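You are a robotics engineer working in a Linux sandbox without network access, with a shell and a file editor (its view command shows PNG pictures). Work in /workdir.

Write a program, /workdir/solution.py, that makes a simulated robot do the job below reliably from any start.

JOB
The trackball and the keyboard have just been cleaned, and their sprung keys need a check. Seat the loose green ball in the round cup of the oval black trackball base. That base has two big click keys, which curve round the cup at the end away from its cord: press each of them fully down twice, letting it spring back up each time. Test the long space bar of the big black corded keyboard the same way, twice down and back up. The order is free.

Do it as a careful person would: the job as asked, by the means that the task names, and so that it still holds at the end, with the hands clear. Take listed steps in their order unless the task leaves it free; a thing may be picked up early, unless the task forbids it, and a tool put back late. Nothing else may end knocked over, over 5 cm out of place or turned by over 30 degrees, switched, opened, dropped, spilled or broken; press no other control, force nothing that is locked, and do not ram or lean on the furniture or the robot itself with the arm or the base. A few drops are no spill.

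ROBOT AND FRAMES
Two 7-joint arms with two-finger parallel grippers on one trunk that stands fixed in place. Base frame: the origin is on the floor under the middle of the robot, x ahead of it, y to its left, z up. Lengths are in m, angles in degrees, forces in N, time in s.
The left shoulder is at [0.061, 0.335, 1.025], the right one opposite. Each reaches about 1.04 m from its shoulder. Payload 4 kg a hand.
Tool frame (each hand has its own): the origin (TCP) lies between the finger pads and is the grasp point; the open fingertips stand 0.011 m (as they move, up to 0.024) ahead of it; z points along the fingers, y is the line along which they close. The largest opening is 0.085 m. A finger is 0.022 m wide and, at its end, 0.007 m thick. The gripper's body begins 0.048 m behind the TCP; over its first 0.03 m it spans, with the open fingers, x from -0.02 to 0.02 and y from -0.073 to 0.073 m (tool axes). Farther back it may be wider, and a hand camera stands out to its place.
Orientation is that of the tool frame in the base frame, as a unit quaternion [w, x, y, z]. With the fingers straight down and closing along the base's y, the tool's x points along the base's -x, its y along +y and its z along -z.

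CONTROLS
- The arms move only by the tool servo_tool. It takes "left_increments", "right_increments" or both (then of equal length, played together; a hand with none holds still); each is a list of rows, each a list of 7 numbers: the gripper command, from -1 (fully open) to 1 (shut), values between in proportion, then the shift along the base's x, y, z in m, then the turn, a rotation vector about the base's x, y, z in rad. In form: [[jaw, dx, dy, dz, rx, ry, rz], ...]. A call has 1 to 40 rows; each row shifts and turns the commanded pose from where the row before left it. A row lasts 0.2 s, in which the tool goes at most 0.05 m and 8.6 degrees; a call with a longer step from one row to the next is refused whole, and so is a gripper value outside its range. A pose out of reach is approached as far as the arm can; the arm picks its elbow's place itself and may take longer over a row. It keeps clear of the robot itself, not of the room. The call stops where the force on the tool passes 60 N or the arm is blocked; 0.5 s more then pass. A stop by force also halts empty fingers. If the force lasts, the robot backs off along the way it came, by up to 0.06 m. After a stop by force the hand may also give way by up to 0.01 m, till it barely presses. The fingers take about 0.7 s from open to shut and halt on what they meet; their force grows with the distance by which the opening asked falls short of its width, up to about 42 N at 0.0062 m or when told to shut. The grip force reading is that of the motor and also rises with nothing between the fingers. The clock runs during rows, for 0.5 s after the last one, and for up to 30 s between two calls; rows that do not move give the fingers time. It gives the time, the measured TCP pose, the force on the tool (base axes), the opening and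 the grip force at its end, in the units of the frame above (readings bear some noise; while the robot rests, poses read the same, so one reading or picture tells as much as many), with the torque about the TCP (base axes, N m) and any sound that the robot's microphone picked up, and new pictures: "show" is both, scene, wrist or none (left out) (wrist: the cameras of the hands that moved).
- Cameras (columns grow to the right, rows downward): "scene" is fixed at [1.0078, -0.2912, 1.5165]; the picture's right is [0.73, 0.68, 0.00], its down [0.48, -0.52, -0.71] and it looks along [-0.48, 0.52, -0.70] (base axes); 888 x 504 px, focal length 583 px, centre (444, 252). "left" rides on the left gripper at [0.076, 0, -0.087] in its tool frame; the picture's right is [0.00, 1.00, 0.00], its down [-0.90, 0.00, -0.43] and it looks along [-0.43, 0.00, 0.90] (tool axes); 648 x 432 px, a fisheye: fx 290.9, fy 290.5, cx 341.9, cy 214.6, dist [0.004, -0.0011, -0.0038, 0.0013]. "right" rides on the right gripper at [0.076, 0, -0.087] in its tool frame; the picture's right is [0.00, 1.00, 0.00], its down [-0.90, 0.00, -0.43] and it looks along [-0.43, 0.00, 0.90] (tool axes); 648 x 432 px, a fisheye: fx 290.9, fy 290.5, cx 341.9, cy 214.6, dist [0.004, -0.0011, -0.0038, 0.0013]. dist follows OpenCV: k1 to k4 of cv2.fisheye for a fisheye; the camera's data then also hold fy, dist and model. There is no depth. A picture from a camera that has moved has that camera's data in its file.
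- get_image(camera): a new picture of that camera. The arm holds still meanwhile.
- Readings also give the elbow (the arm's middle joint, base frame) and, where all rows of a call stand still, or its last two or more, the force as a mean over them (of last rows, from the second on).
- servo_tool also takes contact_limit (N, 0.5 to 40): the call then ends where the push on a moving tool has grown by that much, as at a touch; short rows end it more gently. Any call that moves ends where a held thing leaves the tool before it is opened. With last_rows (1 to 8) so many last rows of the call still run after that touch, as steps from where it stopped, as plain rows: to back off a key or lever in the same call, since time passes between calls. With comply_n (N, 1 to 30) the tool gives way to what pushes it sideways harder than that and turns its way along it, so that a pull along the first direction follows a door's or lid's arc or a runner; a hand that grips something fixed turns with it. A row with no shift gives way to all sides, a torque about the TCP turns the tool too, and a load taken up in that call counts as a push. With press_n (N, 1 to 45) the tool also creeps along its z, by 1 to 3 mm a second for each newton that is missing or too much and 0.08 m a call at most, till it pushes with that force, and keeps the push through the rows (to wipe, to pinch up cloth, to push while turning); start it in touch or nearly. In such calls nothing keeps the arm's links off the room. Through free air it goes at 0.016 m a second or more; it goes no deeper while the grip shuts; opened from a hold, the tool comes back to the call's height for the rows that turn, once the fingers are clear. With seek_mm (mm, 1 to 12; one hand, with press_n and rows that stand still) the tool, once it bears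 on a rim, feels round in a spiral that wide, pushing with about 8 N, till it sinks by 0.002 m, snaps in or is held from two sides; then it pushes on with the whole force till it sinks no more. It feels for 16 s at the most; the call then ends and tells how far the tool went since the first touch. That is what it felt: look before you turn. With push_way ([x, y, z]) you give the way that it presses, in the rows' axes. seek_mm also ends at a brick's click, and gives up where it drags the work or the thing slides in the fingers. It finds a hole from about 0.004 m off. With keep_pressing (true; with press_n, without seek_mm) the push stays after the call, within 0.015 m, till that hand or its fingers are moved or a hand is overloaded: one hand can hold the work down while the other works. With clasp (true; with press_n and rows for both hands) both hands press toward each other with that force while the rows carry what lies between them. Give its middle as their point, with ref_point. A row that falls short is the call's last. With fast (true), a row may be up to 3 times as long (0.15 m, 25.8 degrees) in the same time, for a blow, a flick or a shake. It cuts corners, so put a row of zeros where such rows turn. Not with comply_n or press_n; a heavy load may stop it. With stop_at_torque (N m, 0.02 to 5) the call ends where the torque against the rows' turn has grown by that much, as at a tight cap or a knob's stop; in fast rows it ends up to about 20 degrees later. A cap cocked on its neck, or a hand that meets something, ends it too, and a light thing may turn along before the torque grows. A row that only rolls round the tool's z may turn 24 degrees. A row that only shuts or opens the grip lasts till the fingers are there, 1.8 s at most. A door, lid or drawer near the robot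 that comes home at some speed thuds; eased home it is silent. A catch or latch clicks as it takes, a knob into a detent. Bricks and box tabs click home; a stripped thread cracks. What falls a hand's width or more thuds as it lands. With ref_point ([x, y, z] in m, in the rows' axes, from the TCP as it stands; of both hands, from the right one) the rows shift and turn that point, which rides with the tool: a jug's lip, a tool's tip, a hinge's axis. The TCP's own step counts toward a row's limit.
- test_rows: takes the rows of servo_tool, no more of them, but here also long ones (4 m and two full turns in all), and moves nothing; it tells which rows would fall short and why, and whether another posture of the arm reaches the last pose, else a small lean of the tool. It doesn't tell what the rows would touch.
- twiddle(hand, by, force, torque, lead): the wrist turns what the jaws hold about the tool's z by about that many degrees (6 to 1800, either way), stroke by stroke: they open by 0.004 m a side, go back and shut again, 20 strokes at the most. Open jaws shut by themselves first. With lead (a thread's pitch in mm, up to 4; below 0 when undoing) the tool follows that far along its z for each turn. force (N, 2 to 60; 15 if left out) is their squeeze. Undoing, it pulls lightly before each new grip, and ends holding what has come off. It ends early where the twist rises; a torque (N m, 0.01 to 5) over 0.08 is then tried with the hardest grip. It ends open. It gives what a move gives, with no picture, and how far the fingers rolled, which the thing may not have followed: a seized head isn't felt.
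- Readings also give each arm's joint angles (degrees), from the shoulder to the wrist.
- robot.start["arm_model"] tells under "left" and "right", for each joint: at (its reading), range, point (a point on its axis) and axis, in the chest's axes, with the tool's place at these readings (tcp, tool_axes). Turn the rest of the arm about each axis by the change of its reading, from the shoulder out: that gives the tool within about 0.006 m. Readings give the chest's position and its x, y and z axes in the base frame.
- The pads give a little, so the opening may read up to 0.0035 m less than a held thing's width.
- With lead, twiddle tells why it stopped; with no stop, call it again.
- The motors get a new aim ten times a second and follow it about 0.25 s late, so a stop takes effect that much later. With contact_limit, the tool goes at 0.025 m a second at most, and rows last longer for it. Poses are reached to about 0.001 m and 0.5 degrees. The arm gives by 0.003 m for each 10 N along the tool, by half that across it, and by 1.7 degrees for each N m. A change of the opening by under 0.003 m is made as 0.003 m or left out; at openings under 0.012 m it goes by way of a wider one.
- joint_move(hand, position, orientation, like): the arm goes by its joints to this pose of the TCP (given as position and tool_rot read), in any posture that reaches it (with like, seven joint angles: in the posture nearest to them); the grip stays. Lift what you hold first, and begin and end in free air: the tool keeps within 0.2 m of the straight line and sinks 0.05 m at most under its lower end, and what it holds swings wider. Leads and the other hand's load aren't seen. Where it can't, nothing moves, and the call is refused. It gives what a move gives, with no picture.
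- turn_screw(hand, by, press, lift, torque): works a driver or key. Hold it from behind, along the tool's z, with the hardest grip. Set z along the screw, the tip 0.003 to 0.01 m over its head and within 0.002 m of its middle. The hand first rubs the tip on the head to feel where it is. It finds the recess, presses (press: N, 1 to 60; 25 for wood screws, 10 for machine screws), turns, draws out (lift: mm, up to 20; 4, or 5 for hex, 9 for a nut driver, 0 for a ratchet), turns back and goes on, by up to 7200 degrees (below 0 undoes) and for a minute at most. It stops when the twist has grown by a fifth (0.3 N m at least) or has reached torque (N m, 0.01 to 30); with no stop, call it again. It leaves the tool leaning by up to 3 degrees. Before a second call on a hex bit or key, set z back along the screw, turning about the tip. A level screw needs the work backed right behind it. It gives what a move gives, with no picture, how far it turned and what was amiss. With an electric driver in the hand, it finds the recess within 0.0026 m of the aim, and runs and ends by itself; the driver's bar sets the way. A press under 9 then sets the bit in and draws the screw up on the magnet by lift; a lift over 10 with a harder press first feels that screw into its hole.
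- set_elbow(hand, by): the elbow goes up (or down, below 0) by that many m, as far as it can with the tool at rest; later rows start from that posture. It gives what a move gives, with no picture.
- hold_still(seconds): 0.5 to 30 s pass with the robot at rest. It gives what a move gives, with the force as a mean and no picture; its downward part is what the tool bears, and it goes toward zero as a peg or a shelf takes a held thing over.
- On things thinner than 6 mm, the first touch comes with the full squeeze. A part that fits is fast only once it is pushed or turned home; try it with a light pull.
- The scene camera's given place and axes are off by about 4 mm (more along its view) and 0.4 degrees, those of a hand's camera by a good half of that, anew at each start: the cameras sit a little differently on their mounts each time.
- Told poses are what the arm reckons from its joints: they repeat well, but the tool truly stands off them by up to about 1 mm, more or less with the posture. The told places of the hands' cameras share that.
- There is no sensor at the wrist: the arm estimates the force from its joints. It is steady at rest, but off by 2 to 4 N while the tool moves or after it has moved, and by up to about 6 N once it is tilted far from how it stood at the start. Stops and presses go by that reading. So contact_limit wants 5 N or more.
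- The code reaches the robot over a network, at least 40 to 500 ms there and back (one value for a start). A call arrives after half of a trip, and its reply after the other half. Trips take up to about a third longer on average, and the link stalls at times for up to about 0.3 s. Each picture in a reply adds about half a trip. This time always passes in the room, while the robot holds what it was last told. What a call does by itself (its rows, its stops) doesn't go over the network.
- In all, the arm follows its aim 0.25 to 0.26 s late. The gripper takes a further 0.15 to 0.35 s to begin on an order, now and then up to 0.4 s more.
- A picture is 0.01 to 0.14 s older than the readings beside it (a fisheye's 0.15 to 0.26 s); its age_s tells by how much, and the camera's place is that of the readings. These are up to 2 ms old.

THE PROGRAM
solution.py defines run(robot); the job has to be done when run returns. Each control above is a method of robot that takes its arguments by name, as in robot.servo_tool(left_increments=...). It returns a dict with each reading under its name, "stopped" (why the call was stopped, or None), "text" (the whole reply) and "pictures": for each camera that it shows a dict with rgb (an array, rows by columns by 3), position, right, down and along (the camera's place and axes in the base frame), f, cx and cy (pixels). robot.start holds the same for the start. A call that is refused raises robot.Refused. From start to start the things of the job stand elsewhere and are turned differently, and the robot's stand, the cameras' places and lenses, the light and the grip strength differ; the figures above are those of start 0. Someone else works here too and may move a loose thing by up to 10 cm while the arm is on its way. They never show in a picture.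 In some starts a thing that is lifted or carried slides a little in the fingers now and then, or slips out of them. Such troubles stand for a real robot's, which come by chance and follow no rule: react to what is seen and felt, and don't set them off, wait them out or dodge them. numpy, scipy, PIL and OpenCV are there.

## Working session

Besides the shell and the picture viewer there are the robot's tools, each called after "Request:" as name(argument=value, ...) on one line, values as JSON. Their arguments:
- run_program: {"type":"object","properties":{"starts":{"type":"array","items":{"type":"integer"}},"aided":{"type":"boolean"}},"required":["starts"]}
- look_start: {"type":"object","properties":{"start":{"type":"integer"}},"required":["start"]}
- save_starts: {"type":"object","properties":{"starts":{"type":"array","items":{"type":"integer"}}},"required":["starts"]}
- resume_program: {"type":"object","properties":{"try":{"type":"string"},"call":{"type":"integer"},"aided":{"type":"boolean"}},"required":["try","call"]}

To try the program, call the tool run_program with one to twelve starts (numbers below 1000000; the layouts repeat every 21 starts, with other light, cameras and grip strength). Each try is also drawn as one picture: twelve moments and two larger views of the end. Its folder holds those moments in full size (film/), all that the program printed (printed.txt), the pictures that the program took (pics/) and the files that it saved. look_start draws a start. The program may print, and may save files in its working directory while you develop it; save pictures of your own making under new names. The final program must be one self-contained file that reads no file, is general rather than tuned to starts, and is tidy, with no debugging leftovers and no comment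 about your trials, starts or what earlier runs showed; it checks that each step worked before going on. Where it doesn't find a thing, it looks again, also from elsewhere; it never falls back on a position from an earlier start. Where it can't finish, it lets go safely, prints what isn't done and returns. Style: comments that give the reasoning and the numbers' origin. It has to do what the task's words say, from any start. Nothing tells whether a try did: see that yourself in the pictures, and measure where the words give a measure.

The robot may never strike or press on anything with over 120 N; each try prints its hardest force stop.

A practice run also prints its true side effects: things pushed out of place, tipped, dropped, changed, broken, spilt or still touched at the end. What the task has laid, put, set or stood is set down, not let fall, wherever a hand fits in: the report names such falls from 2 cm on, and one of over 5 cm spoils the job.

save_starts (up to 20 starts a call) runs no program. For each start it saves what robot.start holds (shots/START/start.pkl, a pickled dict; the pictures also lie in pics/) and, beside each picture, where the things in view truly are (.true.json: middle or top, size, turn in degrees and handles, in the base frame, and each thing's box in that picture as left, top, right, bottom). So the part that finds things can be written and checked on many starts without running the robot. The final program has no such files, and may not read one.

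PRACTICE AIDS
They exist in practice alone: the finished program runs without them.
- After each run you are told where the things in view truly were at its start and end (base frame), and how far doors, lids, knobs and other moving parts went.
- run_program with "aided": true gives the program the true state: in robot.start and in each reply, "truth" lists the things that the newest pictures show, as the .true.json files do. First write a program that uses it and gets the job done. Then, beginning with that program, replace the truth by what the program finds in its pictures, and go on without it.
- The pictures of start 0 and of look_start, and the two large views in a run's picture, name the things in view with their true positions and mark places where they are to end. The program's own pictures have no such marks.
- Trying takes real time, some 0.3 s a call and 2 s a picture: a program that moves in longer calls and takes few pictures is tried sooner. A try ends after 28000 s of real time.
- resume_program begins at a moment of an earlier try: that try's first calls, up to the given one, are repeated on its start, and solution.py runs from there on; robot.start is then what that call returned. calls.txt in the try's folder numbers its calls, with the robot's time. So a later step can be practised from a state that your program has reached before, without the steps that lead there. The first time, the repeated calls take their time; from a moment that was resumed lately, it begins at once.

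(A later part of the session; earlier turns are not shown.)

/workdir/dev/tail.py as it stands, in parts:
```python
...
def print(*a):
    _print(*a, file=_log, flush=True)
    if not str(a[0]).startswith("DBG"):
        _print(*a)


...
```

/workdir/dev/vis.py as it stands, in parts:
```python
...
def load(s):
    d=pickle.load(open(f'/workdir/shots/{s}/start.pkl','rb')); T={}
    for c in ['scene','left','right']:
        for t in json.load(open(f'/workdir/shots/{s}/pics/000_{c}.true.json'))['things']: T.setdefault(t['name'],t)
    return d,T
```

```bash
cd /workdir && cat dev/tail.py dev/rep.py mk.sh; ls; ls runs | tail -20; cat runs/016_start7/log.txt | tail -80
```

```text
# ---- development wrapper
_run, _log, _print = run, open("log.txt", "w"), print
np.set_printoptions(precision=4, suppress=True, linewidth=200)


def print(*a):
    _print(*a, file=_log, flush=True)
    if not str(a[0]).startswith("DBG"):
        _print(*a)


class _Spy:
    def __init__(self, robot):
        self._r, self.n, self.pics = robot, 0, []

    def __getattr__(self, name):
        f = getattr(self._r, name)
        if name in ("start", "Refused"):
            return f

        def call(**kw):
            r = f(**kw)
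            self.n += 1
            side = kw.get("hand") or ("left" if "left_increments" in kw else "right" if "right_increments" in kw else None)
            if side:
                print("DBG", self.n, name[:5], r["time_s"], side[0], np.array(r[side + "_position"]), r[side + "_width"], r[side + "_force"],
                      np.round(r[side + "_joint angles"]).astype(int), (r["stopped"] or "")[:110], r.get("heard", ""))
            elif name != "hold_still" or r.get("heard"):
                print("DBG", self.n, name, kw, r.get("time_s"), r.get("heard", ""))
            for c, p in (r.get("pictures") or {}).items():
                self.pics.append((self.n, c, p))
            if "truth" in r:
                for t in r["truth"]:
                    if "ball" in t["name"] and "base" not in t["name"]:
                        if name != "hold_still":
                            print("DBG    truth ball", t.get("centre"))
                    if abs(t.get("now", 0)) > 1e-4:
                        print("DBG    truth", t["name"], t["now"])
            return r
        return call


def run(robot):
    import pickle
    spy = _Spy(robot)
    try:
        _run(spy)
    finally:
        pickle.dump(spy.pics, open("pics.pkl", "wb"))
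import sys,re,glob,os
for d in sorted(glob.glob(f'/workdir/runs/{sys.argv[1]}_start*'),key=lambda p:int(p.split('start')[-1])):
    print('==',os.path.basename(d))
    last=None
    for l in open(d+'/log.txt'):
        l=l.rstrip()
        if 'truth ball' in l:
            if 'None' not in l:
                last=l.split('ball')[1]
            continue
        if re.match(r'DBG \d+ ',l):
            if re.search(r'stopped|thud|left the',l) and 'changed by as much' not in l: print(l[:220])
            continue
        if re.match(sys.argv[2] if len(sys.argv)>2 else '.',l[4:]) or not l.startswith('DBG'): print(l[4:160] if l.startswith('DBG') else l)
cat /workdir/src.py /workdir/dev/tail.py > /workdir/solution.py
dev
mk.sh
pics
runs
shots
solution.py
src.py
start0
008_start2
008_start6
009_start2
010_start2
010_start4
011_start2
012_start2
012_start4
013_start2
013_start4
014_start2
014_start4
015_start1
015_start3
015_start5
015_start8
016_start10
016_start12
016_start7
016_start9
DBG 41 servo 84.0 l [0.5015 0.3227 0.8543] 0.0849 [0.7, -0.6, 0.6] [135 -69  89 105  69  86 -64]  
DBG    truth ball [0.502, 0.323, 0.791]
DBG    truth ball None
DBG 43 get_image {'camera': 'left'} None 
DBG    truth ball [0.502, 0.323, 0.791]
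DBG    truth ball None
DBG ball [0.5017 0.3234 0.7915] [0.5016 0.3229 0.7915]
DBG 44 servo 88.0 l [0.5023 0.3234 0.7994] 0.0849 [2.0, 2.0, 3.2] [136 -73  94 107  75  81 -66]  
DBG    truth ball [0.502, 0.323, 0.791]
DBG    truth ball None
DBG 45 servo 90.1 l [0.5022 0.3233 0.7998] 0.0549 [1.9, 1.9, 3.6] [136 -73  94 107  75  81 -66]  
DBG    truth ball [0.502, 0.323, 0.791]
DBG    truth ball None
DBG 46 servo 91.3 l [0.5022 0.3236 0.8196] 0.0549 [0.6, 0.8, 0.4] [136 -72  92 107  74  83 -66]  
DBG    truth ball [0.502, 0.323, 0.811]
DBG    truth ball None
DBG 47 servo 95.5 l [0.7093 0.1433 0.8192] 0.0549 [1.5, 0.4, 1.0] [175 -79  98  46  76  91 -26]  
DBG    truth ball [0.709, 0.143, 0.81]
DBG    truth ball None
DBG 48 servo 96.7 l [0.7399 0.1483 0.8196] 0.0549 [1.8, 1.2, 0.7] [175 -80  96  43  80  89 -24]  
DBG    truth ball [0.74, 0.148, 0.811]
DBG    truth ball None
DBG 49 servo 98.3 l [0.7776 0.1514 0.8355] 0.0549 [2.5, 2.2, -0.2] [175 -79  97  41  82  84 -23]  
DBG    truth ball [0.779, 0.151, 0.827]
DBG    truth ball None
DBG 51 get_image {'camera': 'left'} None 
DBG    truth ball [0.779, 0.151, 0.827]
DBG    truth ball None
DBG base [0.8284 0.025  0.764  1.6752] 0.07869968434681741 0.16531483835429858
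DBG 52 servo 100.9 l [0.7774 0.1531 0.8458] 0.0549 [2.1, 0.9, 0.3] [175 -78  96  41  81  85 -22]  
DBG    truth ball [0.779, 0.153, 0.837]
DBG    truth ball None
DBG 53 servo 101.7 l [0.7774 0.155  0.8558] 0.0549 [0.7, 0.3, -0.3] [175 -77  96  40  81  86 -22]  
DBG    truth ball [0.779, 0.154, 0.847]
DBG    truth ball None
DBG 54 servo 102.9 l [0.8611 0.1832 0.9072] 0.0549 [1.3, 2.5, -0.4] [174 -76  96  36  85  75 -20]  
DBG    truth ball [0.864, 0.182, 0.899]
DBG    truth ball None
DBG 56 get_image {'camera': 'left'} None 
DBG    truth ball [0.865, 0.183, 0.899]
DBG    truth ball None
DBG base [0.9231 0.1734 0.764  0.6625] 0.30051916103740806 0.5695590299777332
DBG 57 servo 106.6 l [0.9189 0.1735 0.8475] 0.0549 [0.5, 0.9, 0.8] [173 -82  99  38  92  58 -24]  
DBG    truth ball [0.923, 0.172, 0.84]
DBG    truth ball None
DBG 59 get_image {'camera': 'left'} None 
DBG    truth ball [0.924, 0.173, 0.839]
DBG    truth ball None
DBG 60 servo 109.0 l [0.918  0.1748 0.8342] 0.0549 [-0.2, 1.0, 1.9] [174 -83  99  37  92  58 -24]  
DBG    truth ball [0.923, 0.174, 0.827]
DBG    truth ball None
DBG place [0.9187 0.1742 0.8091]
DBG 61 servo 111.9 l [0.9188 0.1742 0.8197] 0.0549 [1.4, 2.2, 3.7] [173 -84  99  38  92  57 -24] stopped in row 12 (left hand): the force on the tool changed by as much as was asked; the commanded pose now l 
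DBG    truth ball [0.923, 0.173, 0.812]
DBG    truth ball None
DBG set down [0.9188 0.1742 0.8197]
DBG 62 servo 112.7 l [0.9186 0.1742 0.8198] 0.0549 [1.6, 2.3, 2.0] [173 -84 100  38  92  57 -24]  
DBG    truth ball [0.923, 0.173, 0.812]
DBG    truth ball None
DBG 63 servo 113.9 l [0.9185 0.1742 0.8209] 0.0673 [0.4, 2.8, 1.6] [173 -84  99  38  92  57 -24]  
DBG    truth ball [0.923, 0.173, 0.802]
DBG    truth ball None
DBG 64 servo 114.9 l [0.9186 0.1743 0.8741] 0.0673 [1.3, 3.0, 0.0] [174 -80  98  34  90  61 -21]  
DBG    truth ball [0.923, 0.173, 0.802]
DBG    truth ball None
DBG 65 servo 116.4 l [0.9186 0.1739 0.8741] 0.0853 [1.6, 2.9, 0.3] [175 -80  98  34  90  61 -21]  
DBG    truth ball [0.923, 0.173, 0.802]
DBG    truth ball None
DBG 66 servo 117.5 l [0.8632 0.1837 0.8896] 0.0853 [2.1, 3.5, 2.5] [173 -77  97  37  85  73 -20]  
DBG    truth ball [0.923, 0.173, 0.802]
DBG    truth ball None
DBG 68 get_image {'camera': 'left'} None 
DBG    truth ball [0.923, 0.173, 0.802]
DBG    truth ball None
DBG seated [-0.0023 -0.      0.0068] [-0.0014 -0.0002  0.    ]
done: ball seated
DBG 69 servo 122.9 l [0.3149 0.4766 1.1239] 0.0853 [2.5, 0.8, 0.3] [ 83 -40  58  96  35 105 -53]  
DBG    truth ball [0.923, 0.173, 0.802]
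DBG    truth ball None
done: hands clear
```

```bash
cd /workdir && sed -n 288,470p src.py
```

```text
        # many cones through three lines take the one that has most lines on it and few outside it.
        rays = view.rays(outline)
        picks = rays[np.random.default_rng(0).integers(len(rays), size=(300, 3))]
        axes = np.cross(picks[:, 1] - picks[:, 0], picks[:, 2] - picks[:, 0])
        axes *= np.sign(axes @ rays[0])[:, None] / (np.linalg.norm(axes, axis=1, keepdims=True) + 1e-12)
        halves = np.arccos(np.clip((axes * picks[:, 0]).sum(axis=1), -1, 1))[:, None]
        beyond = (np.arccos(np.clip(axes @ rays.T, -1, 1)) - halves) / (0.8 * pixel + 0.015 * halves)
        on = np.abs(beyond) < 1
        rim = rays[on[np.argmax((on.sum(axis=1) - (beyond > 2).sum(axis=1)) * (halves[:, 0] < 0.5))]]
        if len(rim) < 12:
            continue
        axis = np.linalg.lstsq(rim, np.ones(len(rim)), rcond=None)[0]
        half = np.arccos(min(1.0, 1 / np.linalg.norm(axis)))
        roundness = len(rim) / (4 * np.sqrt(2) * max(half / pixel, 1))  # a whole circle has 4 sqrt(2) r pixels
        if half > 5 * pixel and roundness > 0.3:
            found.append((view.position + axis / np.linalg.norm(axis) * BALL_RADIUS / np.sin(half), roundness))
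    return sorted(found, key=lambda f: -f[1])


def balls_on_desk(view, desk):
    """The middles of the green balls whose size fits one lying on or just over the desk."""
    for middle, roundness in find_balls(view):
        # The size gives the distance to about 15 % from afar; from close by it shows if the ball lies on something.
        lying = view.at_height(middle, desk + BALL_RADIUS)
        distance = np.linalg.norm(lying - view.position)
        if roundness > 0.6 and np.linalg.norm(middle - lying) < max(0.05, 0.15 * distance):
            yield middle if distance < 0.3 and middle[2] > lying[2] + 0.008 else lying


# ------------------------------------------------------------------------------- finding the trackball base

def oval_radius(angle):
    """The distance from the cup's axis to the shell's edge in that direction."""
    c, s = np.cos(angle) / OVAL_AXES[0], np.sin(angle) / OVAL_AXES[1]
    k, q = OVAL_SHIFT / OVAL_AXES[0], c * c + s * s
    return (k * c + np.sqrt(k * k * c * c + q * (1 - k * k))) / q


def shell_point(angle, share):
    """A point of the domed shell, `share` of the way from the ring to the edge."""
    radius = RING_RADIUS + share * (oval_radius(angle) - RING_RADIUS)
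    z = RING_HEIGHT - (RING_HEIGHT - OVAL_HEIGHT) * share ** 1.7  # the power follows the dome's profile
    return np.stack(np.broadcast_arrays(radius * np.cos(angle), radius * np.sin(angle), z), -1)


def strokes(line):
    return np.stack([line[:-1], line[1:]], 1)


AROUND = np.linspace(0, 2 * np.pi, 61)
RIM = strokes(np.array([CUP_RADIUS * heading(a) + RIM_HEIGHT * UP for a in AROUND]))
RING, OVAL = strokes(shell_point(AROUND, 0.0)), strokes(shell_point(AROUND, 1.0))
# Three seams bound the two click keys: one to each side of the cup, one at the end away from the cord.
SEAMS = np.concatenate([strokes(shell_point(a, np.linspace(0.08, 0.95, 21))) for a in np.radians([90, 180, 270])])
BASE_LINES = np.concatenate([RIM, RING, OVAL, OVAL, SEAMS])  # the oval twice: other things are round too
# Least fits. A line that is seen all along scores about 0.65, and half of the black outline is lost in shade.
# From afar clutter scores nearly as well, so such a find only tells where to look; the seams then decide.
BASE_FROM_AFAR, BASE_FROM_CLOSE, SEAMS_FROM_CLOSE = 0.22, 0.15, 0.35
SHELL = shell_point(*np.meshgrid(AROUND[::2], [0.2, 0.45, 0.7])).reshape(-1, 3)


def edge_field(rgb):
    """Edge directions as doubled angles (two channels), whatever the edges' contrast: the base is black on dark."""
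    smooth = cv2.GaussianBlur(np.log(rgb + 20), (0, 0), 0.8)
    gx, gy = (cv2.Sobel(smooth, cv2.CV_32F, *order) for order in ((1, 0), (0, 1)))
    parts = np.stack([gx * gx - gy * gy, 2 * gx * gy, gx * gx + gy * gy], -1).sum(axis=2)
    parts = cv2.GaussianBlur(parts, (0, 0), 1.0)
    field = parts[..., :2] / (parts[..., 2:] + np.percentile(parts[..., 2], 60) + 1e-9)  # grain stays weak
    return field - cv2.GaussianBlur(field, (0, 0), 8)  # so that a striped patch doesn't count as a line


def sample(image, pixels):
    return ndimage.map_coordinates(image, [pixels[..., 1], pixels[..., 0]], order=1)


def line_support(view, field, lines):
    """Toward 1 where the picture has edges along these strokes, about 0 on plain or mottled ground."""
    ends = view.project(lines)
    middle, way = ends.mean(axis=1), ends[:, 1] - ends[:, 0]
    twice = 2 * np.arctan2(way[:, 1], way[:, 0])
    return -np.mean(sample(field[..., 0], middle) * np.cos(twice) + sample(field[..., 1], middle) * np.sin(twice))


def find_base(view, middle, half):
    """The pose at which the base fits best, searched on the desk round `middle`, and how well it does."""
    # First dark circles of the cup's size, then the whole outline at every yaw round each of them.
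    cell = 0.002
    flat, places, seen = view.from_above(middle + RIM_HEIGHT * UP, half, cell)
    flat_field = edge_field(flat) * seen[..., None]
    y, x = np.mgrid[-22:23, -22:23] * cell
    band, twice = np.exp(-0.5 * ((np.hypot(x, y) - CUP_RADIUS) / cell) ** 2), 2 * np.arctan2(y, x)
    circles = sum(cv2.filter2D(flat_field[..., k], -1, band * wave(twice) / band.sum())
                  for k, wave in enumerate((np.cos, np.sin)))
    black = ((flat.max(axis=2) < 130) & (greenness(flat) < 0.1)).astype(np.float32)
    rows, cols = peaks(circles * (cv2.blur(black, (int(2 * RING_RADIUS / cell),) * 2) > 0.85), 9, 0.05)

    field, tone = edge_field(view.rgb), np.log(cv2.GaussianBlur(view.rgb.max(axis=2), (0, 0), 0.8) + 20)

    def fit(x):
        pose = np.array([x[0], x[1], middle[2], x[2]])
        shell = sample(tone, view.project(placed(SHELL, pose)))
        patchy = np.mean(np.abs(shell - np.median(shell)) > 0.45)  # more than the shading of a plain dome
        return line_support(view, field, placed(BASE_LINES, pose)) - patchy

    guesses = [max((np.array([*place[:2], yaw]) for yaw in np.radians(np.arange(0, 360, 8))), key=fit)
               for place in places[rows[:25], cols[:25]]]
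    best, most = None, 0.0
    for guess in sorted(guesses, key=fit)[-4:]:
        simplex = guess + np.vstack([np.zeros(3), np.diag([cell, cell, 0.06])])
        top = minimize(lambda x: -fit(x), guess, method="Nelder-Mead",
                       options={"initial_simplex": simplex, "xatol": 2e-4, "fatol": 1e-3})
        if -top.fun > most:
            best, most = np.array([top.x[0], top.x[1], middle[2], top.x[2]]), -top.fun
    return best, most


# ------------------------------------------------------------------------------------------------ the hands

def tool_axes(roll, lean):
    """The tool's orientation. Upright, its camera side faces the compass angle `roll`; then the fingers
    swing toward the level vector `lean` by that vector's length."""
    upright = Rotation.from_euler("z", roll).as_matrix() @ np.diag([1.0, -1.0, -1.0])
    return Rotation.from_rotvec(np.cross(lean, UP)).as_matrix() @ upright


class Hand:
    def __init__(self, robot, side):
        self.robot, self.side = robot, side
        self.jaw, self.camera_error = OPEN, np.zeros(6)
        model = robot.start["arm_model"][side]
        shoulder, elbow, wrist = (np.array(model["point"][joint]) for joint in (1, 3, 5))
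        self.shoulder = robot.start["chest position"] + shoulder @ np.array(robot.start["chest axes"])
        self.length = np.linalg.norm(model["tcp"] - wrist)
        # 95 % of the stretched arm leaves the elbow bent by over 30 degrees, where the arm still steers well.
        self.reach = 0.95 * (np.linalg.norm(elbow - shoulder) + np.linalg.norm(wrist - elbow))
        self.sense = np.sign(model["axis"][6][2])  # the way in which joint 7 turns the hanging tool
        self.read(robot.start)

    def read(self, reply):
        w, x, y, z = reply[self.side + "_tool_rot"]
        self.axes = Rotation.from_quat([x, y, z, w]).as_matrix()
        self.position = np.array(reply[self.side + "_position"], float)
        self.width = reply[self.side + "_width"]
        outward = self.axes[:, 2] * [1, 1, 0]
        self.lean = outward / max(np.linalg.norm(outward), 1e-9) * np.arccos(np.clip(-self.axes[2, 2], -1, 1))
        camera_side = Rotation.from_rotvec(np.cross(UP, self.lean)).apply(self.axes[:, 0])
        # The roll is kept unwrapped. Joint 7 is at zero with the camera facing away from the shoulder, so
        # rolls within 150 degrees of that, and all turns between them, stay inside its 175 degrees.
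        rough = self.bearing(self.position) + self.sense * np.radians(reply[self.side + "_joint angles"][6])
        self.roll = rough + wrap(np.arctan2(camera_side[1], camera_side[0]) - rough)

    def bearing(self, point):
        return np.arctan2(point[1] - self.shoulder[1], point[0] - self.shoulder[0])

    def roll_near(self, point, wanted):
        """The roll nearest to the compass angle `wanted` that joint 7 allows at that point."""
        return self.bearing(point) + np.clip(wrap(wanted - self.bearing(point)), *np.radians([-150, 150]))

    def reaches(self, point):
        """Whether the fingers get there from above, leaning by 55 degrees at most."""
        lean = np.radians(55) * heading(self.bearing(point))
        return np.linalg.norm(point - self.length * tool_axes(0, lean)[:, 2] - self.shoulder) < self.reach

    def pose_for(self, point, offset, roll, least=0):
        """The TCP's place and the lean that bring the tool's point `offset` to `point`.

        The tool leans outward by `least` degrees, or by as much more as the wrist needs to stay in reach.
        """
        for angle in np.radians(np.arange(least, 56)):  # farther over, the gripper's body would meet the desk
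            lean = angle * heading(self.bearing(point))
            axes = tool_axes(roll, lean)
            place = point - axes @ offset
            if np.linalg.norm(place - self.length * axes[:, 2] - self.shoulder) < self.reach:
                return place, lean
        raise Failed(f"{np.round(point, 2)} is out of the {self.side} hand's reach")

    def play(self, steps, **options):
        """Run rows of (shift, turn) with the present grip."""
        rows = [[float(v) for v in (self.jaw, *step)] for step in steps]
        reply = self.robot.servo_tool(**{self.side + "_increments": rows}, **options)
        self.read(reply)
        return reply
```

```bash
cd /workdir && sed -n 470,632p src.py
```

```text
    def glide(self, place, roll=None, lean=None, speed=0.2, **options):
        """Go straight to a pose, at 40 degrees a second at most. Gives the reason if the robot stopped."""
        turn = 0.0 if roll is None else roll - self.roll
        swing = np.zeros(3) if lean is None else lean - self.lean
        shift = place - self.position
        count = 1 + int(max(np.linalg.norm(shift) / (0.2 * speed), np.degrees(abs(turn) + np.linalg.norm(swing)) / 8))
        path = [tool_axes(self.roll + turn * s, self.lean + swing * s) for s in np.linspace(0, 1, count + 1)]
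        steps = [[*shift / count, *Rotation.from_matrix(b @ a.T).as_rotvec()] for a, b in zip(path, path[1:])]
        for first in range(0, count, MAX_ROWS):
            stopped = self.play(steps[first:first + MAX_ROWS], **options)["stopped"]
            if stopped:
                return stopped
        return None

    def go(self, place, roll=None, lean=None, speed=0.2, within=0.004):
        """Go to a pose through free air and make sure of having arrived."""
        for _ in range(3):
            stopped = self.glide(place, roll, lean, speed)
            if stopped:
                raise Failed(f"the {self.side} hand was {stopped}")
            if np.linalg.norm(self.position - place) < within:
                return
        if np.linalg.norm(self.position - place) > within + 0.001:  # poses are reached to about 1 mm
            raise Failed(f"the {self.side} hand fell short of {np.round(place, 3)}")

    def rise_to(self, z):
        if self.position[2] < z - 0.01:
            self.go(np.array([*self.position[:2], z]), within=0.02)

    def grip(self, jaw):
        if jaw != self.jaw:
            self.jaw = jaw
            self.play([np.zeros(6)] * 2)

    def view(self):
        # The picture is up to 0.26 s older than the pose told with it, so the arm has to be at rest by then.
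        self.read(self.robot.hold_still(seconds=0.5))
        return View(self.robot.get_image(camera=self.side)["pictures"][self.side], self.camera_error)

    def look_at(self, point, distance, roll=None, least=0):
        """A picture of the point from that distance, on a sight line that passes clear of the fingers."""
        roll = self.bearing(point) if roll is None else self.roll_near(point, roll)
        # The camera looks 25 degrees toward the fingers and sees their tips at 35; 17 is in the open.
        sight = np.array([-np.sin(np.radians(17)), 0, np.cos(np.radians(17))])
        place, lean = self.pose_for(point, CAMERA_MOUNT + distance * sight, roll, least)
        self.go(place, roll, lean, within=0.02)
        return self.view()

    def park(self):
        """Draw back to beside the own shoulder, high up: out of the other hand's way and the camera's view."""
        place = self.shoulder + [0.25, 0.15 * np.sign(self.shoulder[1]), 0.1]
        twist = np.clip(self.roll - self.bearing(self.position), *np.radians([-120, 120]))
        self.go(place, self.bearing(place) + twist, np.zeros(3), within=0.03)

    def sweep(self):
        """Pictures of the surroundings, taken at shoulder height from the half of the reach next to the robot."""
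        self.rise_to(self.shoulder[2] + 0.05)
        for angle in np.radians([0, -45, 35]) * np.sign(self.shoulder[1]):
            for radius, lean in ((0.42, 15), (0.5, 45)):
                place = self.shoulder + radius * heading(angle) + 0.05 * UP
                self.go(place, angle, np.radians(lean) * heading(angle), within=0.03)
                yield self.view()


# -------------------------------------------------------------------------------------------------- the job

class Job:
    def __init__(self, robot):
        self.robot = robot
        self.hands = [Hand(robot, side) for side in ("left", "right")]
        self.hand = None                                # the one that does the work
        self.desk = None                                # its height
        self.keyboard = self.base = self.ball = None    # two poses and a point, as last seen

    def scene(self):
        return View(self.robot.get_image(camera="scene")["pictures"]["scene"])

    def rise(self):
        self.hand.rise_to(self.desk + TRAVEL_HEIGHT)

    # ---- rough places, from afar

    def within_reach(self, point):
        return any(np.linalg.norm(point[:3] - hand.shoulder) < hand.reach + hand.length for hand in self.hands)

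    def spot_keyboard(self, view):
        desk = USUAL_DESK if self.desk is None else self.desk
        pose, count = find_keyboard(view, view.aim(desk + SPACE_HEIGHT), SEARCH_RANGE)
        return pose if count >= ENOUGH_LEGENDS and self.within_reach(pose) else None

    def spot_base(self, view):
        pose, fit = find_base(view, view.aim(self.desk), SEARCH_RANGE)
        print("DBG spot base", pose, fit)
        return pose if fit > BASE_FROM_AFAR and self.within_reach(pose) else None

    def spot_ball(self, view):
        return next((ball for ball in balls_on_desk(view, self.desk) if self.within_reach(ball)), None)

    def overviews(self):
        """Pictures from ever more places, before a hand is chosen. The scene camera has the sharpest."""
        for camera in ("scene", "left", "right"):
            yield View(self.robot.start["pictures"][camera])
        for hand in self.hands:
            hand.park()
        yield self.scene()
        for hand in self.hands:
            yield from hand.sweep()
            hand.park()

    def survey(self):
        """Find the three things roughly, then take the hand that reaches them best and park the other."""
        views = []
        for view in self.overviews():
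            views.append(view)
            if self.keyboard is None:
                self.keyboard = self.spot_keyboard(view)
            if self.keyboard is not None:
                self.desk = self.keyboard[2] - SPACE_HEIGHT
                self.spot_trackball(views)
                if self.base is not None and self.ball is not None:
                    break
        if self.keyboard is None:  # then the ball's size has to tell the desk's height
            balls = [(np.linalg.norm(middle - view.position), middle[2] - BALL_RADIUS) for view in views
                     for middle, roundness in find_balls(view) if roundness > 0.75 and self.within_reach(middle)]
            if not balls:
                raise Failed("neither the keyboard nor the ball was found")
            self.desk = min(balls)[1]
            self.spot_trackball(views)
        things = np.array([thing[:3] for thing in (self.keyboard, self.base, self.ball) if thing is not None])
        self.hand, spare = sorted(self.hands, key=lambda h: np.linalg.norm(things - h.shoulder, axis=1).max())
        spare.park()
        print("DBG survey", self.keyboard, self.base, self.ball)

    def spot_trackball(self, views):
        """Look for what is still missing of base and ball in these views, and take them off the list."""
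        while views:
            view = views.pop(0)
            self.base = self.spot_base(view) if self.base is None else self.base
            self.ball = self.spot_ball(view) if self.ball is None else self.ball

    def wide_views(self):
        """New pictures from ever more places, for a thing that is not where it was last seen."""
        self.hand.rise_to(self.desk + 2 * TRAVEL_HEIGHT)
        yield self.scene()
        yield self.hand.view()
        self.hand.park()
        yield self.scene()
        yield from self.hand.sweep()

    def find(self, name, last_seen, spot, inspect):
        """What `inspect` measures from close by: where the thing was last seen, else wherever `spot` sees it."""
        for rough in itertools.chain([last_seen], map(spot, self.wide_views())):
            if rough is not None and self.hand.reaches(rough[:3]):
                self.rise()
                found = inspect(rough)
                if found is not None:
                    return found
        raise Failed(f"the {name} was not found within reach")

    # ---- exact places, from close by

    def inspect_keyboard(self, rough):
```

```bash
cd /workdir && grep -v "truth" runs/016_start7/log.txt | head -62 | cut -c1-230; python3 dev/rep.py 016 'still|base|held|press|desk'
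```

```text
DBG spot base [0.9193 0.1683 0.7627 0.6477] 0.36985695565911203
DBG 1 servo 4.8 r [ 0.3141 -0.4853  1.1252] 0.0853 [-0.1, -0.3, 0.4] [  6  -4  35  95   2  88 118]  
DBG survey [ 0.5186  0.4279  0.7917 -0.8117] [0.9193 0.1683 0.7627 0.6477] [0.4965 0.3187 0.7902]
DBG 2 servo 11.0 l [0.6111 0.4121 0.9657] 0.0853 [2.2, 1.3, 2.4] [151 -41 144  70  23  76 -49]  
DBG 4 get_image {'camera': 'left'} None 
DBG kb [ 0.5222  0.4318  0.7925 -0.8114] 102
DBG 5 servo 15.6 l [0.5536 0.4411 0.9064] 0.0853 [2.8, -0.2, 2.3] [ 145  -37  148   87   21   62 -136]  
DBG 7 get_image {'camera': 'left'} None 
DBG 8 servo 22.0 l [0.5332 0.4622 0.9069] 0.0853 [2.0, 1.3, 1.8] [124 -55 103  91  54  78  19]  
DBG 10 get_image {'camera': 'left'} None 
DBG cal [ 0.5219  0.4318  0.7926 -0.8127] [-0.0001 -0.0011 -0.0004 -0.0053 -0.0001 -0.0003]
DBG 11 servo 25.8 l [0.5333 0.4619 0.9069] 0.0 [1.8, 0.9, 2.0] [124 -55 103  91  54  78  19]  
DBG 12 servo 26.7 l [0.5187 0.4295 0.8653] 0.0 [1.5, 0.7, 2.4] [126 -56 105  99  57  73  12]  
DBG 14 get_image {'camera': 'left'} None 
DBG still [-0.0001 -0.0004  0.0007 -0.0036] 54 54
DBG 15 servo 30.2 l [0.5198 0.4299 0.828 ] 0.0 [0.3, 0.1, 0.5] [127 -59 108 100  61  69  10]  
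DBG 16 servo 36.5 l [0.5201 0.4297 0.8619] 0.0 [3.5, 0.6, -0.3] [126 -56 106  98  57  72  12]  click
DBG press None click True 3.7
DBG 17 servo 37.9 l [0.5197 0.4294 0.829 ] 0.0 [2.1, -0.2, 1.4] [127 -59 109 100  60  69  10]  
DBG 18 servo 44.3 l [0.5198 0.4299 0.862 ] 0.0 [2.2, 3.6, -0.8] [126 -56 106  98  57  72  12]  click
DBG press None click True 3.6
DBG desk 0.7639999999999999
done: space bar pressed twice
DBG 19 servo 45.1 l [0.5195 0.4298 0.8737] 0.0 [1.7, 0.9, 1.1] [126 -55 105  98  56  73  13]  
DBG 20 servo 48.0 l [0.8573 0.1803 0.9061] 0.0 [0.9, 2.6, -0.7] [175 -70 116  37  65  68 -18]  
DBG 22 get_image {'camera': 'left'} None 
DBG base [0.9226 0.1728 0.764  0.6834] 0.2941013492983882 0.5963069109749105
DBG 23 servo 51.2 l [0.8593 0.1767 0.872 ] 0.0 [3.6, 2.9, 3.8] [175 -79  94  34  87  76 -18]  
DBG 24 servo 52.0 l [0.8594 0.177  0.8701] 0.0 [3.4, 2.5, 3.6] [175 -79  95  34  87  75 -19]  
DBG 25 servo 52.8 l [0.8591 0.1767 0.8679] 0.0 [3.7, 2.4, 2.9] [175 -79  95  34  87  75 -19]  
DBG 26 servo 54.2 l [0.8609 0.1745 0.8282] 0.0 [0.5, 1.6, 1.6] [174 -82  96  36  88  72 -21]  
DBG 27 servo 61.5 l [0.8607 0.1746 0.8597] 0.0 [2.1, 0.1, 1.9] [175 -80  95  34  87  74 -19]  click
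DBG press None click True 5.4
DBG 28 servo 62.9 l [0.8604 0.1761 0.8271] 0.0 [2.7, 3.4, 3.5] [174 -82  96  37  88  72 -21]  
DBG 29 servo 70.5 l [0.8608 0.1758 0.859 ] 0.0 [1.8, 1.6, 2.0] [175 -80  96  34  87  74 -19]  click
DBG press None click True 6.1
done: left click key pressed twice
DBG 30 servo 71.3 l [0.8601 0.1764 0.8663] 0.0 [0.8, 1.5, 2.1] [175 -79  95  34  86  75 -19]  
DBG 31 servo 72.3 l [0.8611 0.1844 0.9085] 0.0 [2.0, 1.7, 1.4] [174 -76  95  36  86  76 -20]  
DBG 33 get_image {'camera': 'left'} None 
DBG base [0.9224 0.173  0.764  0.6926] 0.2975413782907357 0.5717783910130719
DBG 34 servo 75.2 l [0.8813 0.1546 0.8851] 0.0 [0.8, 2.1, 1.7] [176 -78  96  36  88  69 -20]  
DBG 35 servo 76.0 l [0.8837 0.1517 0.8832] 0.0 [1.3, 2.6, 3.8] [175 -79  96  36  88  68 -21]  
DBG 36 servo 76.9 l [0.8842 0.1502 0.881 ] 0.0 [1.9, 0.9, 3.3] [175 -79  96  37  89  68 -22]  
NOT DONE: right click key pressed twice: the left hand fell short of [0.901 0.124 0.865]
DBG 37 servo 78.9 l [0.8842 0.1499 0.8813] 0.0849 [1.9, 0.8, 3.3] [175 -79  96  37  89  68 -22]  
DBG 38 servo 81.8 l [0.4902 0.3198 0.9333] 0.0849 [1.8, 1.0, 2.3] [134 -63  81 101  62  92 -57]  
DBG 40 get_image {'camera': 'left'} None 
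DBG 41 servo 84.0 l [0.5015 0.3227 0.8543] 0.0849 [0.7, -0.6, 0.6] [135 -69  89 105  69  86 -64]  
DBG 43 get_image {'camera': 'left'} None 
DBG ball [0.5017 0.3234 0.7915] [0.5016 0.3229 0.7915]
DBG 44 servo 88.0 l [0.5023 0.3234 0.7994] 0.0849 [2.0, 2.0, 3.2] [136 -73  94 107  75  81 -66]  
DBG 45 servo 90.1 l [0.5022 0.3233 0.7998] 0.0549 [1.9, 1.9, 3.6] [136 -73  94 107  75  81 -66]  
DBG 46 servo 91.3 l [0.5022 0.3236 0.8196] 0.0549 [0.6, 0.8, 0.4] [136 -72  92 107  74  83 -66]  
DBG 47 servo 95.5 l [0.7093 0.1433 0.8192] 0.0549 [1.5, 0.4, 1.0] [175 -79  98  46  76  91 -26]  
DBG 48 servo 96.7 l [0.7399 0.1483 0.8196] 0.0549 [1.8, 1.2, 0.7] [175 -80  96  43  80  89 -24]  
DBG 49 servo 98.3 l [0.7776 0.1514 0.8355] 0.0549 [2.5, 2.2, -0.2] [175 -79  97  41  82  84 -23]  
DBG 51 get_image {'camera': 'left'} None 
DBG base [0.8284 0.025  0.764  1.6752] 0.07869968434681741 0.16531483835429858
DBG 52 servo 100.9 l [0.7774 0.1531 0.8458] 0.0549 [2.1, 0.9, 0.3] [175 -78  96  41  81  85 -22]  
DBG 53 servo 101.7 l [0.7774 0.155  0.8558] 0.0549 [0.7, 0.3, -0.3] [175 -77  96  40  81  86 -22]  
DBG 54 servo 102.9 l [0.8611 0.1832 0.9072] 0.0549 [1.3, 2.5, -0.4] [174 -76  96  36  85  75 -20]  
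== 016_start7
still [-0.0001 -0.0004  0.0007 -0.0036] 54 54
press None click True 3.7
press None click True 3.6
desk 0.7639999999999999
done: space bar pressed twice
base [0.9226 0.1728 0.764  0.6834] 0.2941013492983882 0.5963069109749105
press None click True 5.4
press None click True 6.1
done: left click key pressed twice
base [0.9224 0.173  0.764  0.6926] 0.2975413782907357 0.5717783910130719
NOT DONE: right click key pressed twice: the left hand fell short of [0.901 0.124 0.865]
base [0.8284 0.025  0.764  1.6752] 0.07869968434681741 0.16531483835429858
base [0.9231 0.1734 0.764  0.6625] 0.30051916103740806 0.5695590299777332
done: ball seated
done: hands clear
== 016_start9
still [-0.0005 -0.0003  0.0003 -0.0047] 55 55
press None click True 5.6
press None click True 5.2
desk 0.7645
done: space bar pressed twice
base [0.9224 0.17   0.7645 0.6649] 0.3154422394499209 0.6876642601536107
press None click True 7.0
press None click, click True 6.1
done: left click key pressed twice
base [0.9227 0.1698 0.7645 0.6889] 0.3394801765935432 0.6832677273595724
press None click True 0.4
press None click True 0.5
done: right click key pressed twice
base [0.9205 0.1703 0.7645 0.6766] 0.10699692983382056 0.5643011151030425
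base [0.9237 0.1701 0.7645 0.6731] 0.32080888434481986 0.6244981880370359
held [0.0004 0.0013 0.0077]
done: ball seated
done: hands clear
== 016_start10
still [-0.0004  0.0001  0.     -0.0051] 54 54
press None click True 1.6
press None click True 1.4
desk 0.7638999999999999
done: space bar pressed twice
base [0.8862 0.1367 0.7639 0.6613] 0.26869073878705485 0.5374102454292711
press None click True 6.0
press None click True 5.3
done: left click key pressed twice
base [0.8872 0.1373 0.7639 0.6518] 0.27587778975315824 0.5608256971025027
press None click True 2.0
press None click True 1.1
done: right click key pressed twice
base [ 0.7981 -0.0117  0.7639  2.0871] 0.09097594912035098 0.34542069540826864
base [0.8888 0.1371 0.7639 0.6706] 0.24048197925542625 0.4181754398859518
held [0.0004 0.0007 0.007 ]
done: ball seated
done: hands clear
== 016_start12
still [ 0.0001 -0.     -0.0004  0.0003] 62 62
press None click True 4.5
press None click True 5.2
desk 0.7636
done: space bar pressed twice
base [ 0.6744 -0.5313  0.7636  6.1789] 0.2950866775862623 0.6417979558114407
press None click True 3.3
press None click True 3.5
done: left click key pressed twice
base [ 0.6737 -0.531   0.7636  6.1328] 0.29202079280007887 0.6178321796981993
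press None click True 3.3
press None click, click True 2.4
done: right click key pressed twice
base [ 0.5158 -0.5655  0.7636  1.2801] 0.15074133912265036 0.25766757812668545
base [ 0.6732 -0.5317  0.7636  6.1562] 0.2522721121345185 0.4378289789792987
held [ 0.0003 -0.0004  0.0077]
done: ball seated
done: hands clear
```

```bash
cd /workdir && python3 -c "
import pickle,numpy as np
np.set_printoptions(precision=3,suppress=True,linewidth=200)
s=pickle.load(open('shots/7/start.pkl','rb'))
for side in ('left','right'):
    m=s['arm_model'][side]
    for k,v in m.items(): print(side,k,np.array(v).tolist() if k!='note' else v)
    print(s[side+'_joint angles'], s[side+'_position'])
"
for d in runs/015_start* runs/016_start*; do echo == $d; grep -E '^DBG [0-9]+ servo' $d/log.txt | awk '{print}' | sed -E 's/.*(\[[^]]*\])[^]]*$/\1/' | awk 'NR%6==2' | tr '\n' ' '; echo; done; ls dev
```

```text
left at [111.99, -28.92, 82.43, 91.48, 28.74, 92.34, 150.66]
left range [[-175.0, 175.0], [-126.0, 126.0], [-175.0, 175.0], [2.0, 145.0], [-175.0, 175.0], [-117.0, 117.0], [-175.0, 175.0]]
left point [[0.06, 0.33, -0.1284], [0.065, 0.328, 0.0], [0.109, 0.4199, 0.1841], [0.1442, 0.5094, 0.3714], [0.3229, 0.4026, 0.383], [0.4151, 0.3506, 0.3873], [0.4152, 0.3506, 0.2199]]
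left axis [[0.0, 0.0, -1.0], [0.9273, -0.3744, 0.0], [0.1811, 0.4484, 0.8753], [0.447, 0.7552, -0.4794], [0.8711, -0.4895, 0.0411], [0.4898, 0.8718, 0.0012], [0.0008, 0.0009, -1.0]]
left slides [False, False, False, False, False, False, False]
left tcp [0.4153, 0.3507, 0.0778]
left tool_axes [[-1.0, -0.0002, -0.0008], [-0.0002, 1.0, 0.0009], [0.0008, 0.0009, -1.0]]
[112.0, -28.9, 82.4, 91.5, 28.7, 92.3, 150.7] [0.4152, 0.3508, 1.1025]
right at [44.85, 21.69, -1.04, 86.8, 0.38, 71.49, 134.03]
right range [[-175.0, 175.0], [-126.0, 126.0], [-175.0, 175.0], [2.0, 145.0], [-175.0, 175.0], [-117.0, 117.0], [-175.0, 175.0]]
right point [[0.06, -0.33, -0.1284], [0.0638, -0.3338, 0.0], [0.1234, -0.2835, 0.1955], [0.1739, -0.2242, 0.391], [0.3068, -0.0777, 0.325], [0.3766, -0.0054, 0.2914], [0.3764, -0.0052, 0.1239]]
right axis [[0.0, 0.0, 1.0], [-0.7053, 0.7089, 0.0], [-0.262, -0.2606, -0.9292], [-0.7171, 0.6969, 0.0067], [-0.6594, -0.6816, 0.3171], [-0.7186, 0.6954, 0.0004], [0.0, -0.0006, 1.0]]
right slides [False, False, False, False, False, False, False]
right tcp [0.3764, -0.0051, -0.0181]
right tool_axes [[-1.0, 0.0006, 0.0], [0.0006, 1.0, 0.0006], [0.0, 0.0006, -1.0]]
[44.9, 21.7, -1.0, 86.8, 0.4, 71.5, 134.0] [0.3762, -0.0048, 1.0065]
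== runs/015_start1
[  0  30  10  81  -5  70 -33] [-18  30 -13 105   9  46  47] [12 59 -2 40  2 57  0] [13 64 -2 35  2 62 -1] [16 68 -2 38  2 46  0] [  8  34   6 113  -5  33 -25] [12 68 -3 38  3 44 -1] 
== runs/015_start3
[  3  37  24  72 -14  74 -23] [-13  33   0  97   0  49  59] [13 61  8 38 -9 55  4] [13 65  8 32 -8 60  3] [15 70  6 36 -8 42  4] [  8  38  11 104 -10  39 -10] [12 68  4 39 -6 38  3] [12 61  4 40 -5 53  3] 
== runs/015_start5
[-20  32 -23  80  13  70 -48] [-38  38 -45 104  33  52  24] [  4  62 -30  40  31  60 -12] [  7  65 -28  36  28  62 -10] [ 10  67 -26  36  29  51 -10] [ -6  38 -18 109  18  36 -41] [  6  68 -24  39  28  45 -11] [  6  62 -24  41  25  58 -10] 
== runs/015_start8
[ 17  44  -6  57   4  80 -24] [ 14  48 -27  72  22  64  47] [-20  37   0  82   0  46   1] [-16  38   0  88   0  39   0] [-21  41   1  85  -1  40   2] [ 43  57 -14  51  12  73  -5] [-15  42   0  84   0  55   1] [-18  55   2  50  -1  75   1] 
== runs/016_start10
[  9  32  24  79 -13  71 -28] [ -9  29   0 106   0  45  55] [16 67  8 36 -8 59  3] [18 66  6 34 -7 52  3] [ 14  22   6 100  -3  57   4] [18 66  4 38 -4 68  2] [14 69  4 37 -5 45  2] [-10  -3  20  95   1  88   0] 
== runs/016_start12
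[ 14  44 -12  55   8  83 -25] [ 12  50 -32  72  26  65  44] [-19  42  -5  90   7  33  -5] [-25  40  -4  86   4  39  -2] [-24  40  -4  85   4  40  -2] [ 38  58 -16  57  15  67  -8] [-19  56  -2  54   2  70  -1] [-19  55  -2  51   2  74   0] 
== runs/016_start7
[151 -41 144  70  23  76 -49] [126 -56 106  98  57  72  12] [175 -79  95  34  87  75 -19] [175 -79  95  34  86  75 -19] [134 -63  81 101  62  92 -57] [175 -80  96  43  80  89 -24] [174 -83  99  37  92  58 -24] [173 -77  97  37  85  73 -20] 
== runs/016_start9
[ -3  37  11  67  -7  77 -30] [-21  34 -13  97  10  50  50] [10 67 -2 36  1 53  0] [13 67 -2 36  2 44  0] [13 66 -2 36  2 44  0] [16 64 -3 40  2 75  0] [10 69 -2 37  2 39  0] [10 62 -2 38  2 54  0] 
a.png
b.png
base.py
base2.py
exp1.py
exps.py
m0.png
m12.png
m18.png
m6.png
mont.py
p_ball.py
p_base.py
p_head.py
p_kb.py
rep.py
summ.py
t1.py
t2.py
t3.py
t4.py
t5.py
t6.py
t7.py
t8.py
tail.py
vis.py
```

```bash
cd /workdir && python3 -c "
import pickle,numpy as np
np.set_printoptions(precision=3,suppress=True,linewidth=200)
for i in range(40):
    s=pickle.load(open(f'shots/{i}/start.pkl','rb'))
    print(i,*[(np.round(s[side+'_joint angles']).astype(int), np.array(s[side+'_position'])) for side in ('left','right')], np.array(s['chest position']))
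"
```

```text
0 (array([  12,   21,   34,   89,  -12,   74, -156]), array([0.489, 0.423, 1.018])) (array([ 44,  21,  -1,  86,   0,  73, 134]), array([ 0.376, -0.007,  1.017])) [0.    0.    1.025]
1 (array([  -1,   38,   43,   67,  -25,   84, -140]), array([0.561, 0.539, 1.011])) (array([ 19,  27, -23,  82,  11,  73, 137]), array([ 0.456, -0.062,  0.998])) [0.    0.    1.025]
2 (array([  23,   18,   49,   85,  -14,   83, -154]), array([0.471, 0.414, 1.076])) (array([ 35,  16,  -9,  86,   2,  78, 136]), array([ 0.373, -0.049,  1.057])) [-0.     0.     1.025]
3 (array([  22,   30,   64,   84,  -26,   83, -138]), array([0.495, 0.462, 1.036])) (array([  8,  35, -34,  68,  19,  82, 140]), array([ 0.535, -0.096,  1.02 ])) [-0.     0.     1.025]
4 (array([  20,   12,   45,   89,   -8,   83, -154]), array([0.43 , 0.438, 1.086])) (array([ 46,  23,   0,  86,   0,  72, 133]), array([0.376, 0.006, 1.005])) [-0.    -0.     1.025]
5 (array([-49,  37, -91,  90,  37,  91, 138]), array([0.444, 0.312, 1.061])) (array([ 18,  27, -24,  82,  11,  74, 137]), array([ 0.455, -0.067,  1.005])) [ 0.    -0.     1.025]
6 (array([ 52,  25,   3,  72,  -1,  84, 131]), array([ 0.373, -0.048,  1.061])) (array([ -20,   29,   26,   74,  -12,   80, -134]), array([ 0.471, -0.624,  1.029])) [ 0.    -0.     1.025]
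7 (array([112, -29,  82,  92,  29,  92, 151]), array([0.415, 0.351, 1.103])) (array([ 45,  22,  -1,  87,   0,  72, 134]), array([ 0.376, -0.005,  1.006])) [-0.    -0.     1.025]
8 (array([ 46,  36,   4,  45,  -2,  99, 136]), array([ 0.455, -0.062,  1.105])) (array([   0,   14,   39,   83,   -9,   86, -141]), array([ 0.417, -0.527,  1.096])) [0.    0.    1.025]
9 (array([  17,   16,   45,   92,  -12,   76, -150]), array([0.448, 0.445, 1.041])) (array([ 23,  23, -15,  72,   6,  86, 142]), array([ 0.454, -0.072,  1.083])) [-0.    -0.     1.025]
10 (array([  32,   21,   64,   84,  -19,   86, -148]), array([0.467, 0.418, 1.082])) (array([ 16,  21, -23,  71,   8,  89, 142]), array([ 0.451, -0.096,  1.104])) [-0.    -0.     1.025]
11 (array([  42,   21,   68,   91,  -20,   81, -153]), array([0.461, 0.367, 1.055])) (array([ 12,  37, -30,  67,  18,  80, 140]), array([ 0.538, -0.077,  1.004])) [0.    0.    1.025]
12 (array([ 47,  25,  -3,  81,   1,  75, 130]), array([ 0.375, -0.03 ,  1.015])) (array([  -8,   12,   31,   92,   -6,   78, -140]), array([ 0.388, -0.541,  1.059])) [-0.    -0.     1.025]
13 (array([123, -43,  72,  92,  42, 100, 133]), array([0.428, 0.335, 1.086])) (array([ 48,  22,   1,  71,   0,  88, 133]), array([0.376, 0.018, 1.093])) [-0.     0.     1.025]
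14 (array([  26,   17,   58,   89,  -14,   82, -147]), array([0.442, 0.444, 1.073])) (array([ 46,  21,   0,  85,   0,  74, 134]), array([ 0.376, -0.003,  1.02 ])) [-0.    -0.     1.025]
15 (array([  25,   21,   52,   92,  -17,   76, -151]), array([0.471, 0.414, 1.028])) (array([ 23,  24, -16,  75,   6,  82, 141]), array([ 0.455, -0.066,  1.058])) [-0.    -0.     1.025]
16 (array([ 52,  24,   4,  75,  -2,  82, 132]), array([ 0.374, -0.035,  1.054])) (array([  -9,    6,   27,   99,   -3,   76, -143]), array([ 0.351, -0.521,  1.057])) [ 0.    -0.     1.025]
17 (array([  -8,   27,   36,   73,  -16,   84, -137]), array([0.486, 0.574, 1.055])) (array([ 42,  18,  -4,  80,   1,  82, 135]), array([ 0.376, -0.022,  1.071])) [0.    0.    1.025]
18 (array([ 36,  50, -15,  25,  12, 106, 137]), array([ 0.54 , -0.065,  1.073])) (array([  -8,   13,   29,   82,   -6,   86, -143]), array([ 0.409, -0.533,  1.104])) [0.    0.    1.025]
19 (array([  31,   26,   61,   94,  -23,   74, -146]), array([0.481, 0.402, 1.004])) (array([ 39,  18,  -6,  89,   2,  72, 135]), array([ 0.375, -0.036,  1.02 ])) [-0.    -0.     1.025]
20 (array([-41,  41, -72,  84,  39,  83, 148]), array([0.523, 0.346, 1.   ])) (array([ 34,  15, -10,  84,   3,  81, 136]), array([ 0.373, -0.051,  1.073])) [ 0.    -0.     1.025]
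21 (array([  45,   11,   71,   90,  -11,   86, -154]), array([0.414, 0.407, 1.104])) (array([ 17,  24, -23,  80,   9,  78, 140]), array([ 0.452, -0.082,  1.036])) [-0.    -0.     1.025]
22 (array([-36,  32, -58,  80,  27,  82, 159]), array([0.522, 0.353, 1.031])) (array([ 14,  23, -26,  79,  10,  81, 140]), array([ 0.45 , -0.092,  1.056])) [-0.    -0.     1.025]
23 (array([115, -30,  83,  90,  30,  93, 149]), array([0.423, 0.341, 1.104])) (array([ 40,  18,  -6,  82,   2,  80, 135]), array([ 0.375, -0.03 ,  1.065])) [ 0.    -0.     1.025]
24 (array([  32,   26,   60,   88,  -23,   79, -150]), array([0.499, 0.381, 1.026])) (array([ 46,  22,   0,  85,   0,  73, 134]), array([0.377, 0.003, 1.016])) [-0.    -0.     1.025]
25 (array([  -1,   34,   43,   68,  -22,   86, -140]), array([0.543, 0.54 , 1.035])) (array([ 38,  18,  -8,  83,   2,  79, 135]), array([ 0.375, -0.032,  1.058])) [0.    0.    1.025]
26 (array([114, -37,  74,  93,  36,  97, 142]), array([0.412, 0.355, 1.099])) (array([ 18,  22, -22,  71,   8,  88, 141]), array([ 0.453, -0.083,  1.097])) [-0.     0.     1.025]
27 (array([ 42,  51,   0,  31,   0,  97, 138]), array([ 0.534, -0.101,  1.018])) (array([  16,   21,   54,   83,  -16,   85, -143]), array([ 0.462, -0.477,  1.077])) [0.    0.    1.025]
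28 (array([  20,   39,   61,   76,  -34,   84, -141]), array([0.564, 0.439, 1.002])) (array([ 24,  26, -16,  80,   7,  76, 140]), array([ 0.456, -0.059,  1.017])) [-0.    -0.     1.025]
29 (array([ 54,  24,   7,  66,  -3,  90, 133]), array([ 0.374, -0.04 ,  1.099])) (array([  26,   18,   57,   88,  -15,   82, -149]), array([ 0.452, -0.435,  1.073])) [-0.    -0.     1.025]
30 (array([  32,   28,   57,   88,  -23,   77, -153]), array([0.51 , 0.364, 1.013])) (array([ 46,  20,   0,  71,   0,  88, 134]), array([0.376, 0.004, 1.101])) [ 0.    -0.     1.025]
31 (array([   9,   15,   32,   93,   -8,   74, -156]), array([0.451, 0.435, 1.032])) (array([ 43,  15,   1,  79,   0,  85, 138]), array([ 0.374, -0.042,  1.094])) [ 0.    -0.     1.025]
32 (array([  31,   25,   57,   86,  -21,   80, -153]), array([0.499, 0.38 , 1.038])) (array([ 48,  20,   3,  74,  -1,  87, 135]), array([ 0.377, -0.002,  1.095])) [0.    0.    1.025]
33 (array([ 31,  40,  -8,  42,   5,  98, 144]), array([0.544, 0.005, 1.081])) (array([   0,   22,   42,   79,  -15,   84, -138]), array([ 0.462, -0.541,  1.071])) [-0.     0.     1.025]
34 (array([  30,   21,   61,   85,  -19,   85, -149]), array([0.473, 0.411, 1.076])) (array([ 46,  18,   1,  77,   0,  85, 136]), array([ 0.376, -0.014,  1.084])) [-0.     0.     1.025]
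35 (array([  15,   17,   38,   87,  -10,   80, -156]), array([0.468, 0.424, 1.062])) (array([ 48,  20,   3,  76,  -1,  84, 135]), array([ 0.376, -0.002,  1.082])) [0.    0.    1.025]
36 (array([  32,   27,   60,   88,  -24,   78, -150]), array([0.502, 0.377, 1.021])) (array([ 46,  18,   2,  79,  -1,  84, 136]), array([ 0.376, -0.021,  1.081])) [-0.     0.     1.025]
37 (array([ 53,  26,   5,  76,  -2,  78, 132]), array([ 0.373, -0.047,  1.029])) (array([   8,   18,   45,   82,  -13,   84, -143]), array([ 0.449, -0.503,  1.082])) [ 0.    -0.     1.025]
38 (array([   9,   15,   32,   94,   -8,   73, -156]), array([0.452, 0.435, 1.028])) (array([ 38,  17,  -7,  86,   2,  78, 135]), array([ 0.374, -0.039,  1.051])) [0.    0.    1.025]
39 (array([ 32,  42,  -6,  36,   4, 102, 144]), array([ 0.544, -0.004,  1.096])) (array([ -10,   20,   30,   94,  -10,   69, -138]), array([ 0.423, -0.551,  0.997])) [-0.     0.     1.025]
```

```bash
cd /workdir && cat dev/exps.py | head -120; ls runs; cat dev/summ.py
```

```text
import sys,re,collections
for f in sys.argv[1:]:
    key=-1; R=collections.defaultdict(list)
    for l in open(f):
        if 'BOTTOM' in l: key+=1; print(l.strip())
        if l.startswith('DBG EXP'):
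            p=l.split(); R[(key,p[2])].append(str(l.count('click'))+('s' if 'stopped' in l else '')+'(%d)'%round(float(p[3])))
    for k in sorted(R): print(k,' '.join(R[k]))
003_start6
004_start2
005_start0
005_start1
005_start3
005_start4
005_start6
005_start8
006_start0
006_start6
007_start2
007_start6
008_start2
008_start6
009_start2
010_start2
010_start4
011_start2
012_start2
012_start4
013_start2
013_start4
014_start2
014_start4
015_start1
015_start3
015_start5
015_start8
016_start10
016_start12
016_start7
016_start9
import pickle,json,numpy as np,cv2,sys
np.set_printoptions(precision=3,suppress=True,linewidth=200)
ims=[]
for s in range(40):
    d=pickle.load(open(f'shots/{s}/start.pkl','rb'))
    T={}
    for c in ['scene','left','right']:
        for t in json.load(open(f'shots/{s}/pics/000_{c}.true.json'))['things']:
            T.setdefault(t['name'],t)
    g=lambda n,k: T[n][k] if n in T else None
    sc=d['pictures']['scene']
    ax=g('space key','axis')
    print(s,'ball',g('trackball ball','centre'),'cup',g('trackball cup','top'),g('trackball cup','yaw'),'space',g('space key','handles'),ax,'cam',sc['position'],sc['along'],sc['f'],'L',d['left_position'],'R',d['right_position'], [n for n in T if not n.startswith('letter')][5:])
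    im=sc['rgb'].copy(); cv2.putText(im,str(s),(10,40),0,1.4,(255,0,0),3)
    ims.append(im)
for k in range(0,24,6):
    m=np.vstack([np.hstack(ims[k+i*2:k+i*2+2]) for i in range(3)])
    cv2.imwrite(f'dev/m{k}.png',m[:,:,::-1])
```

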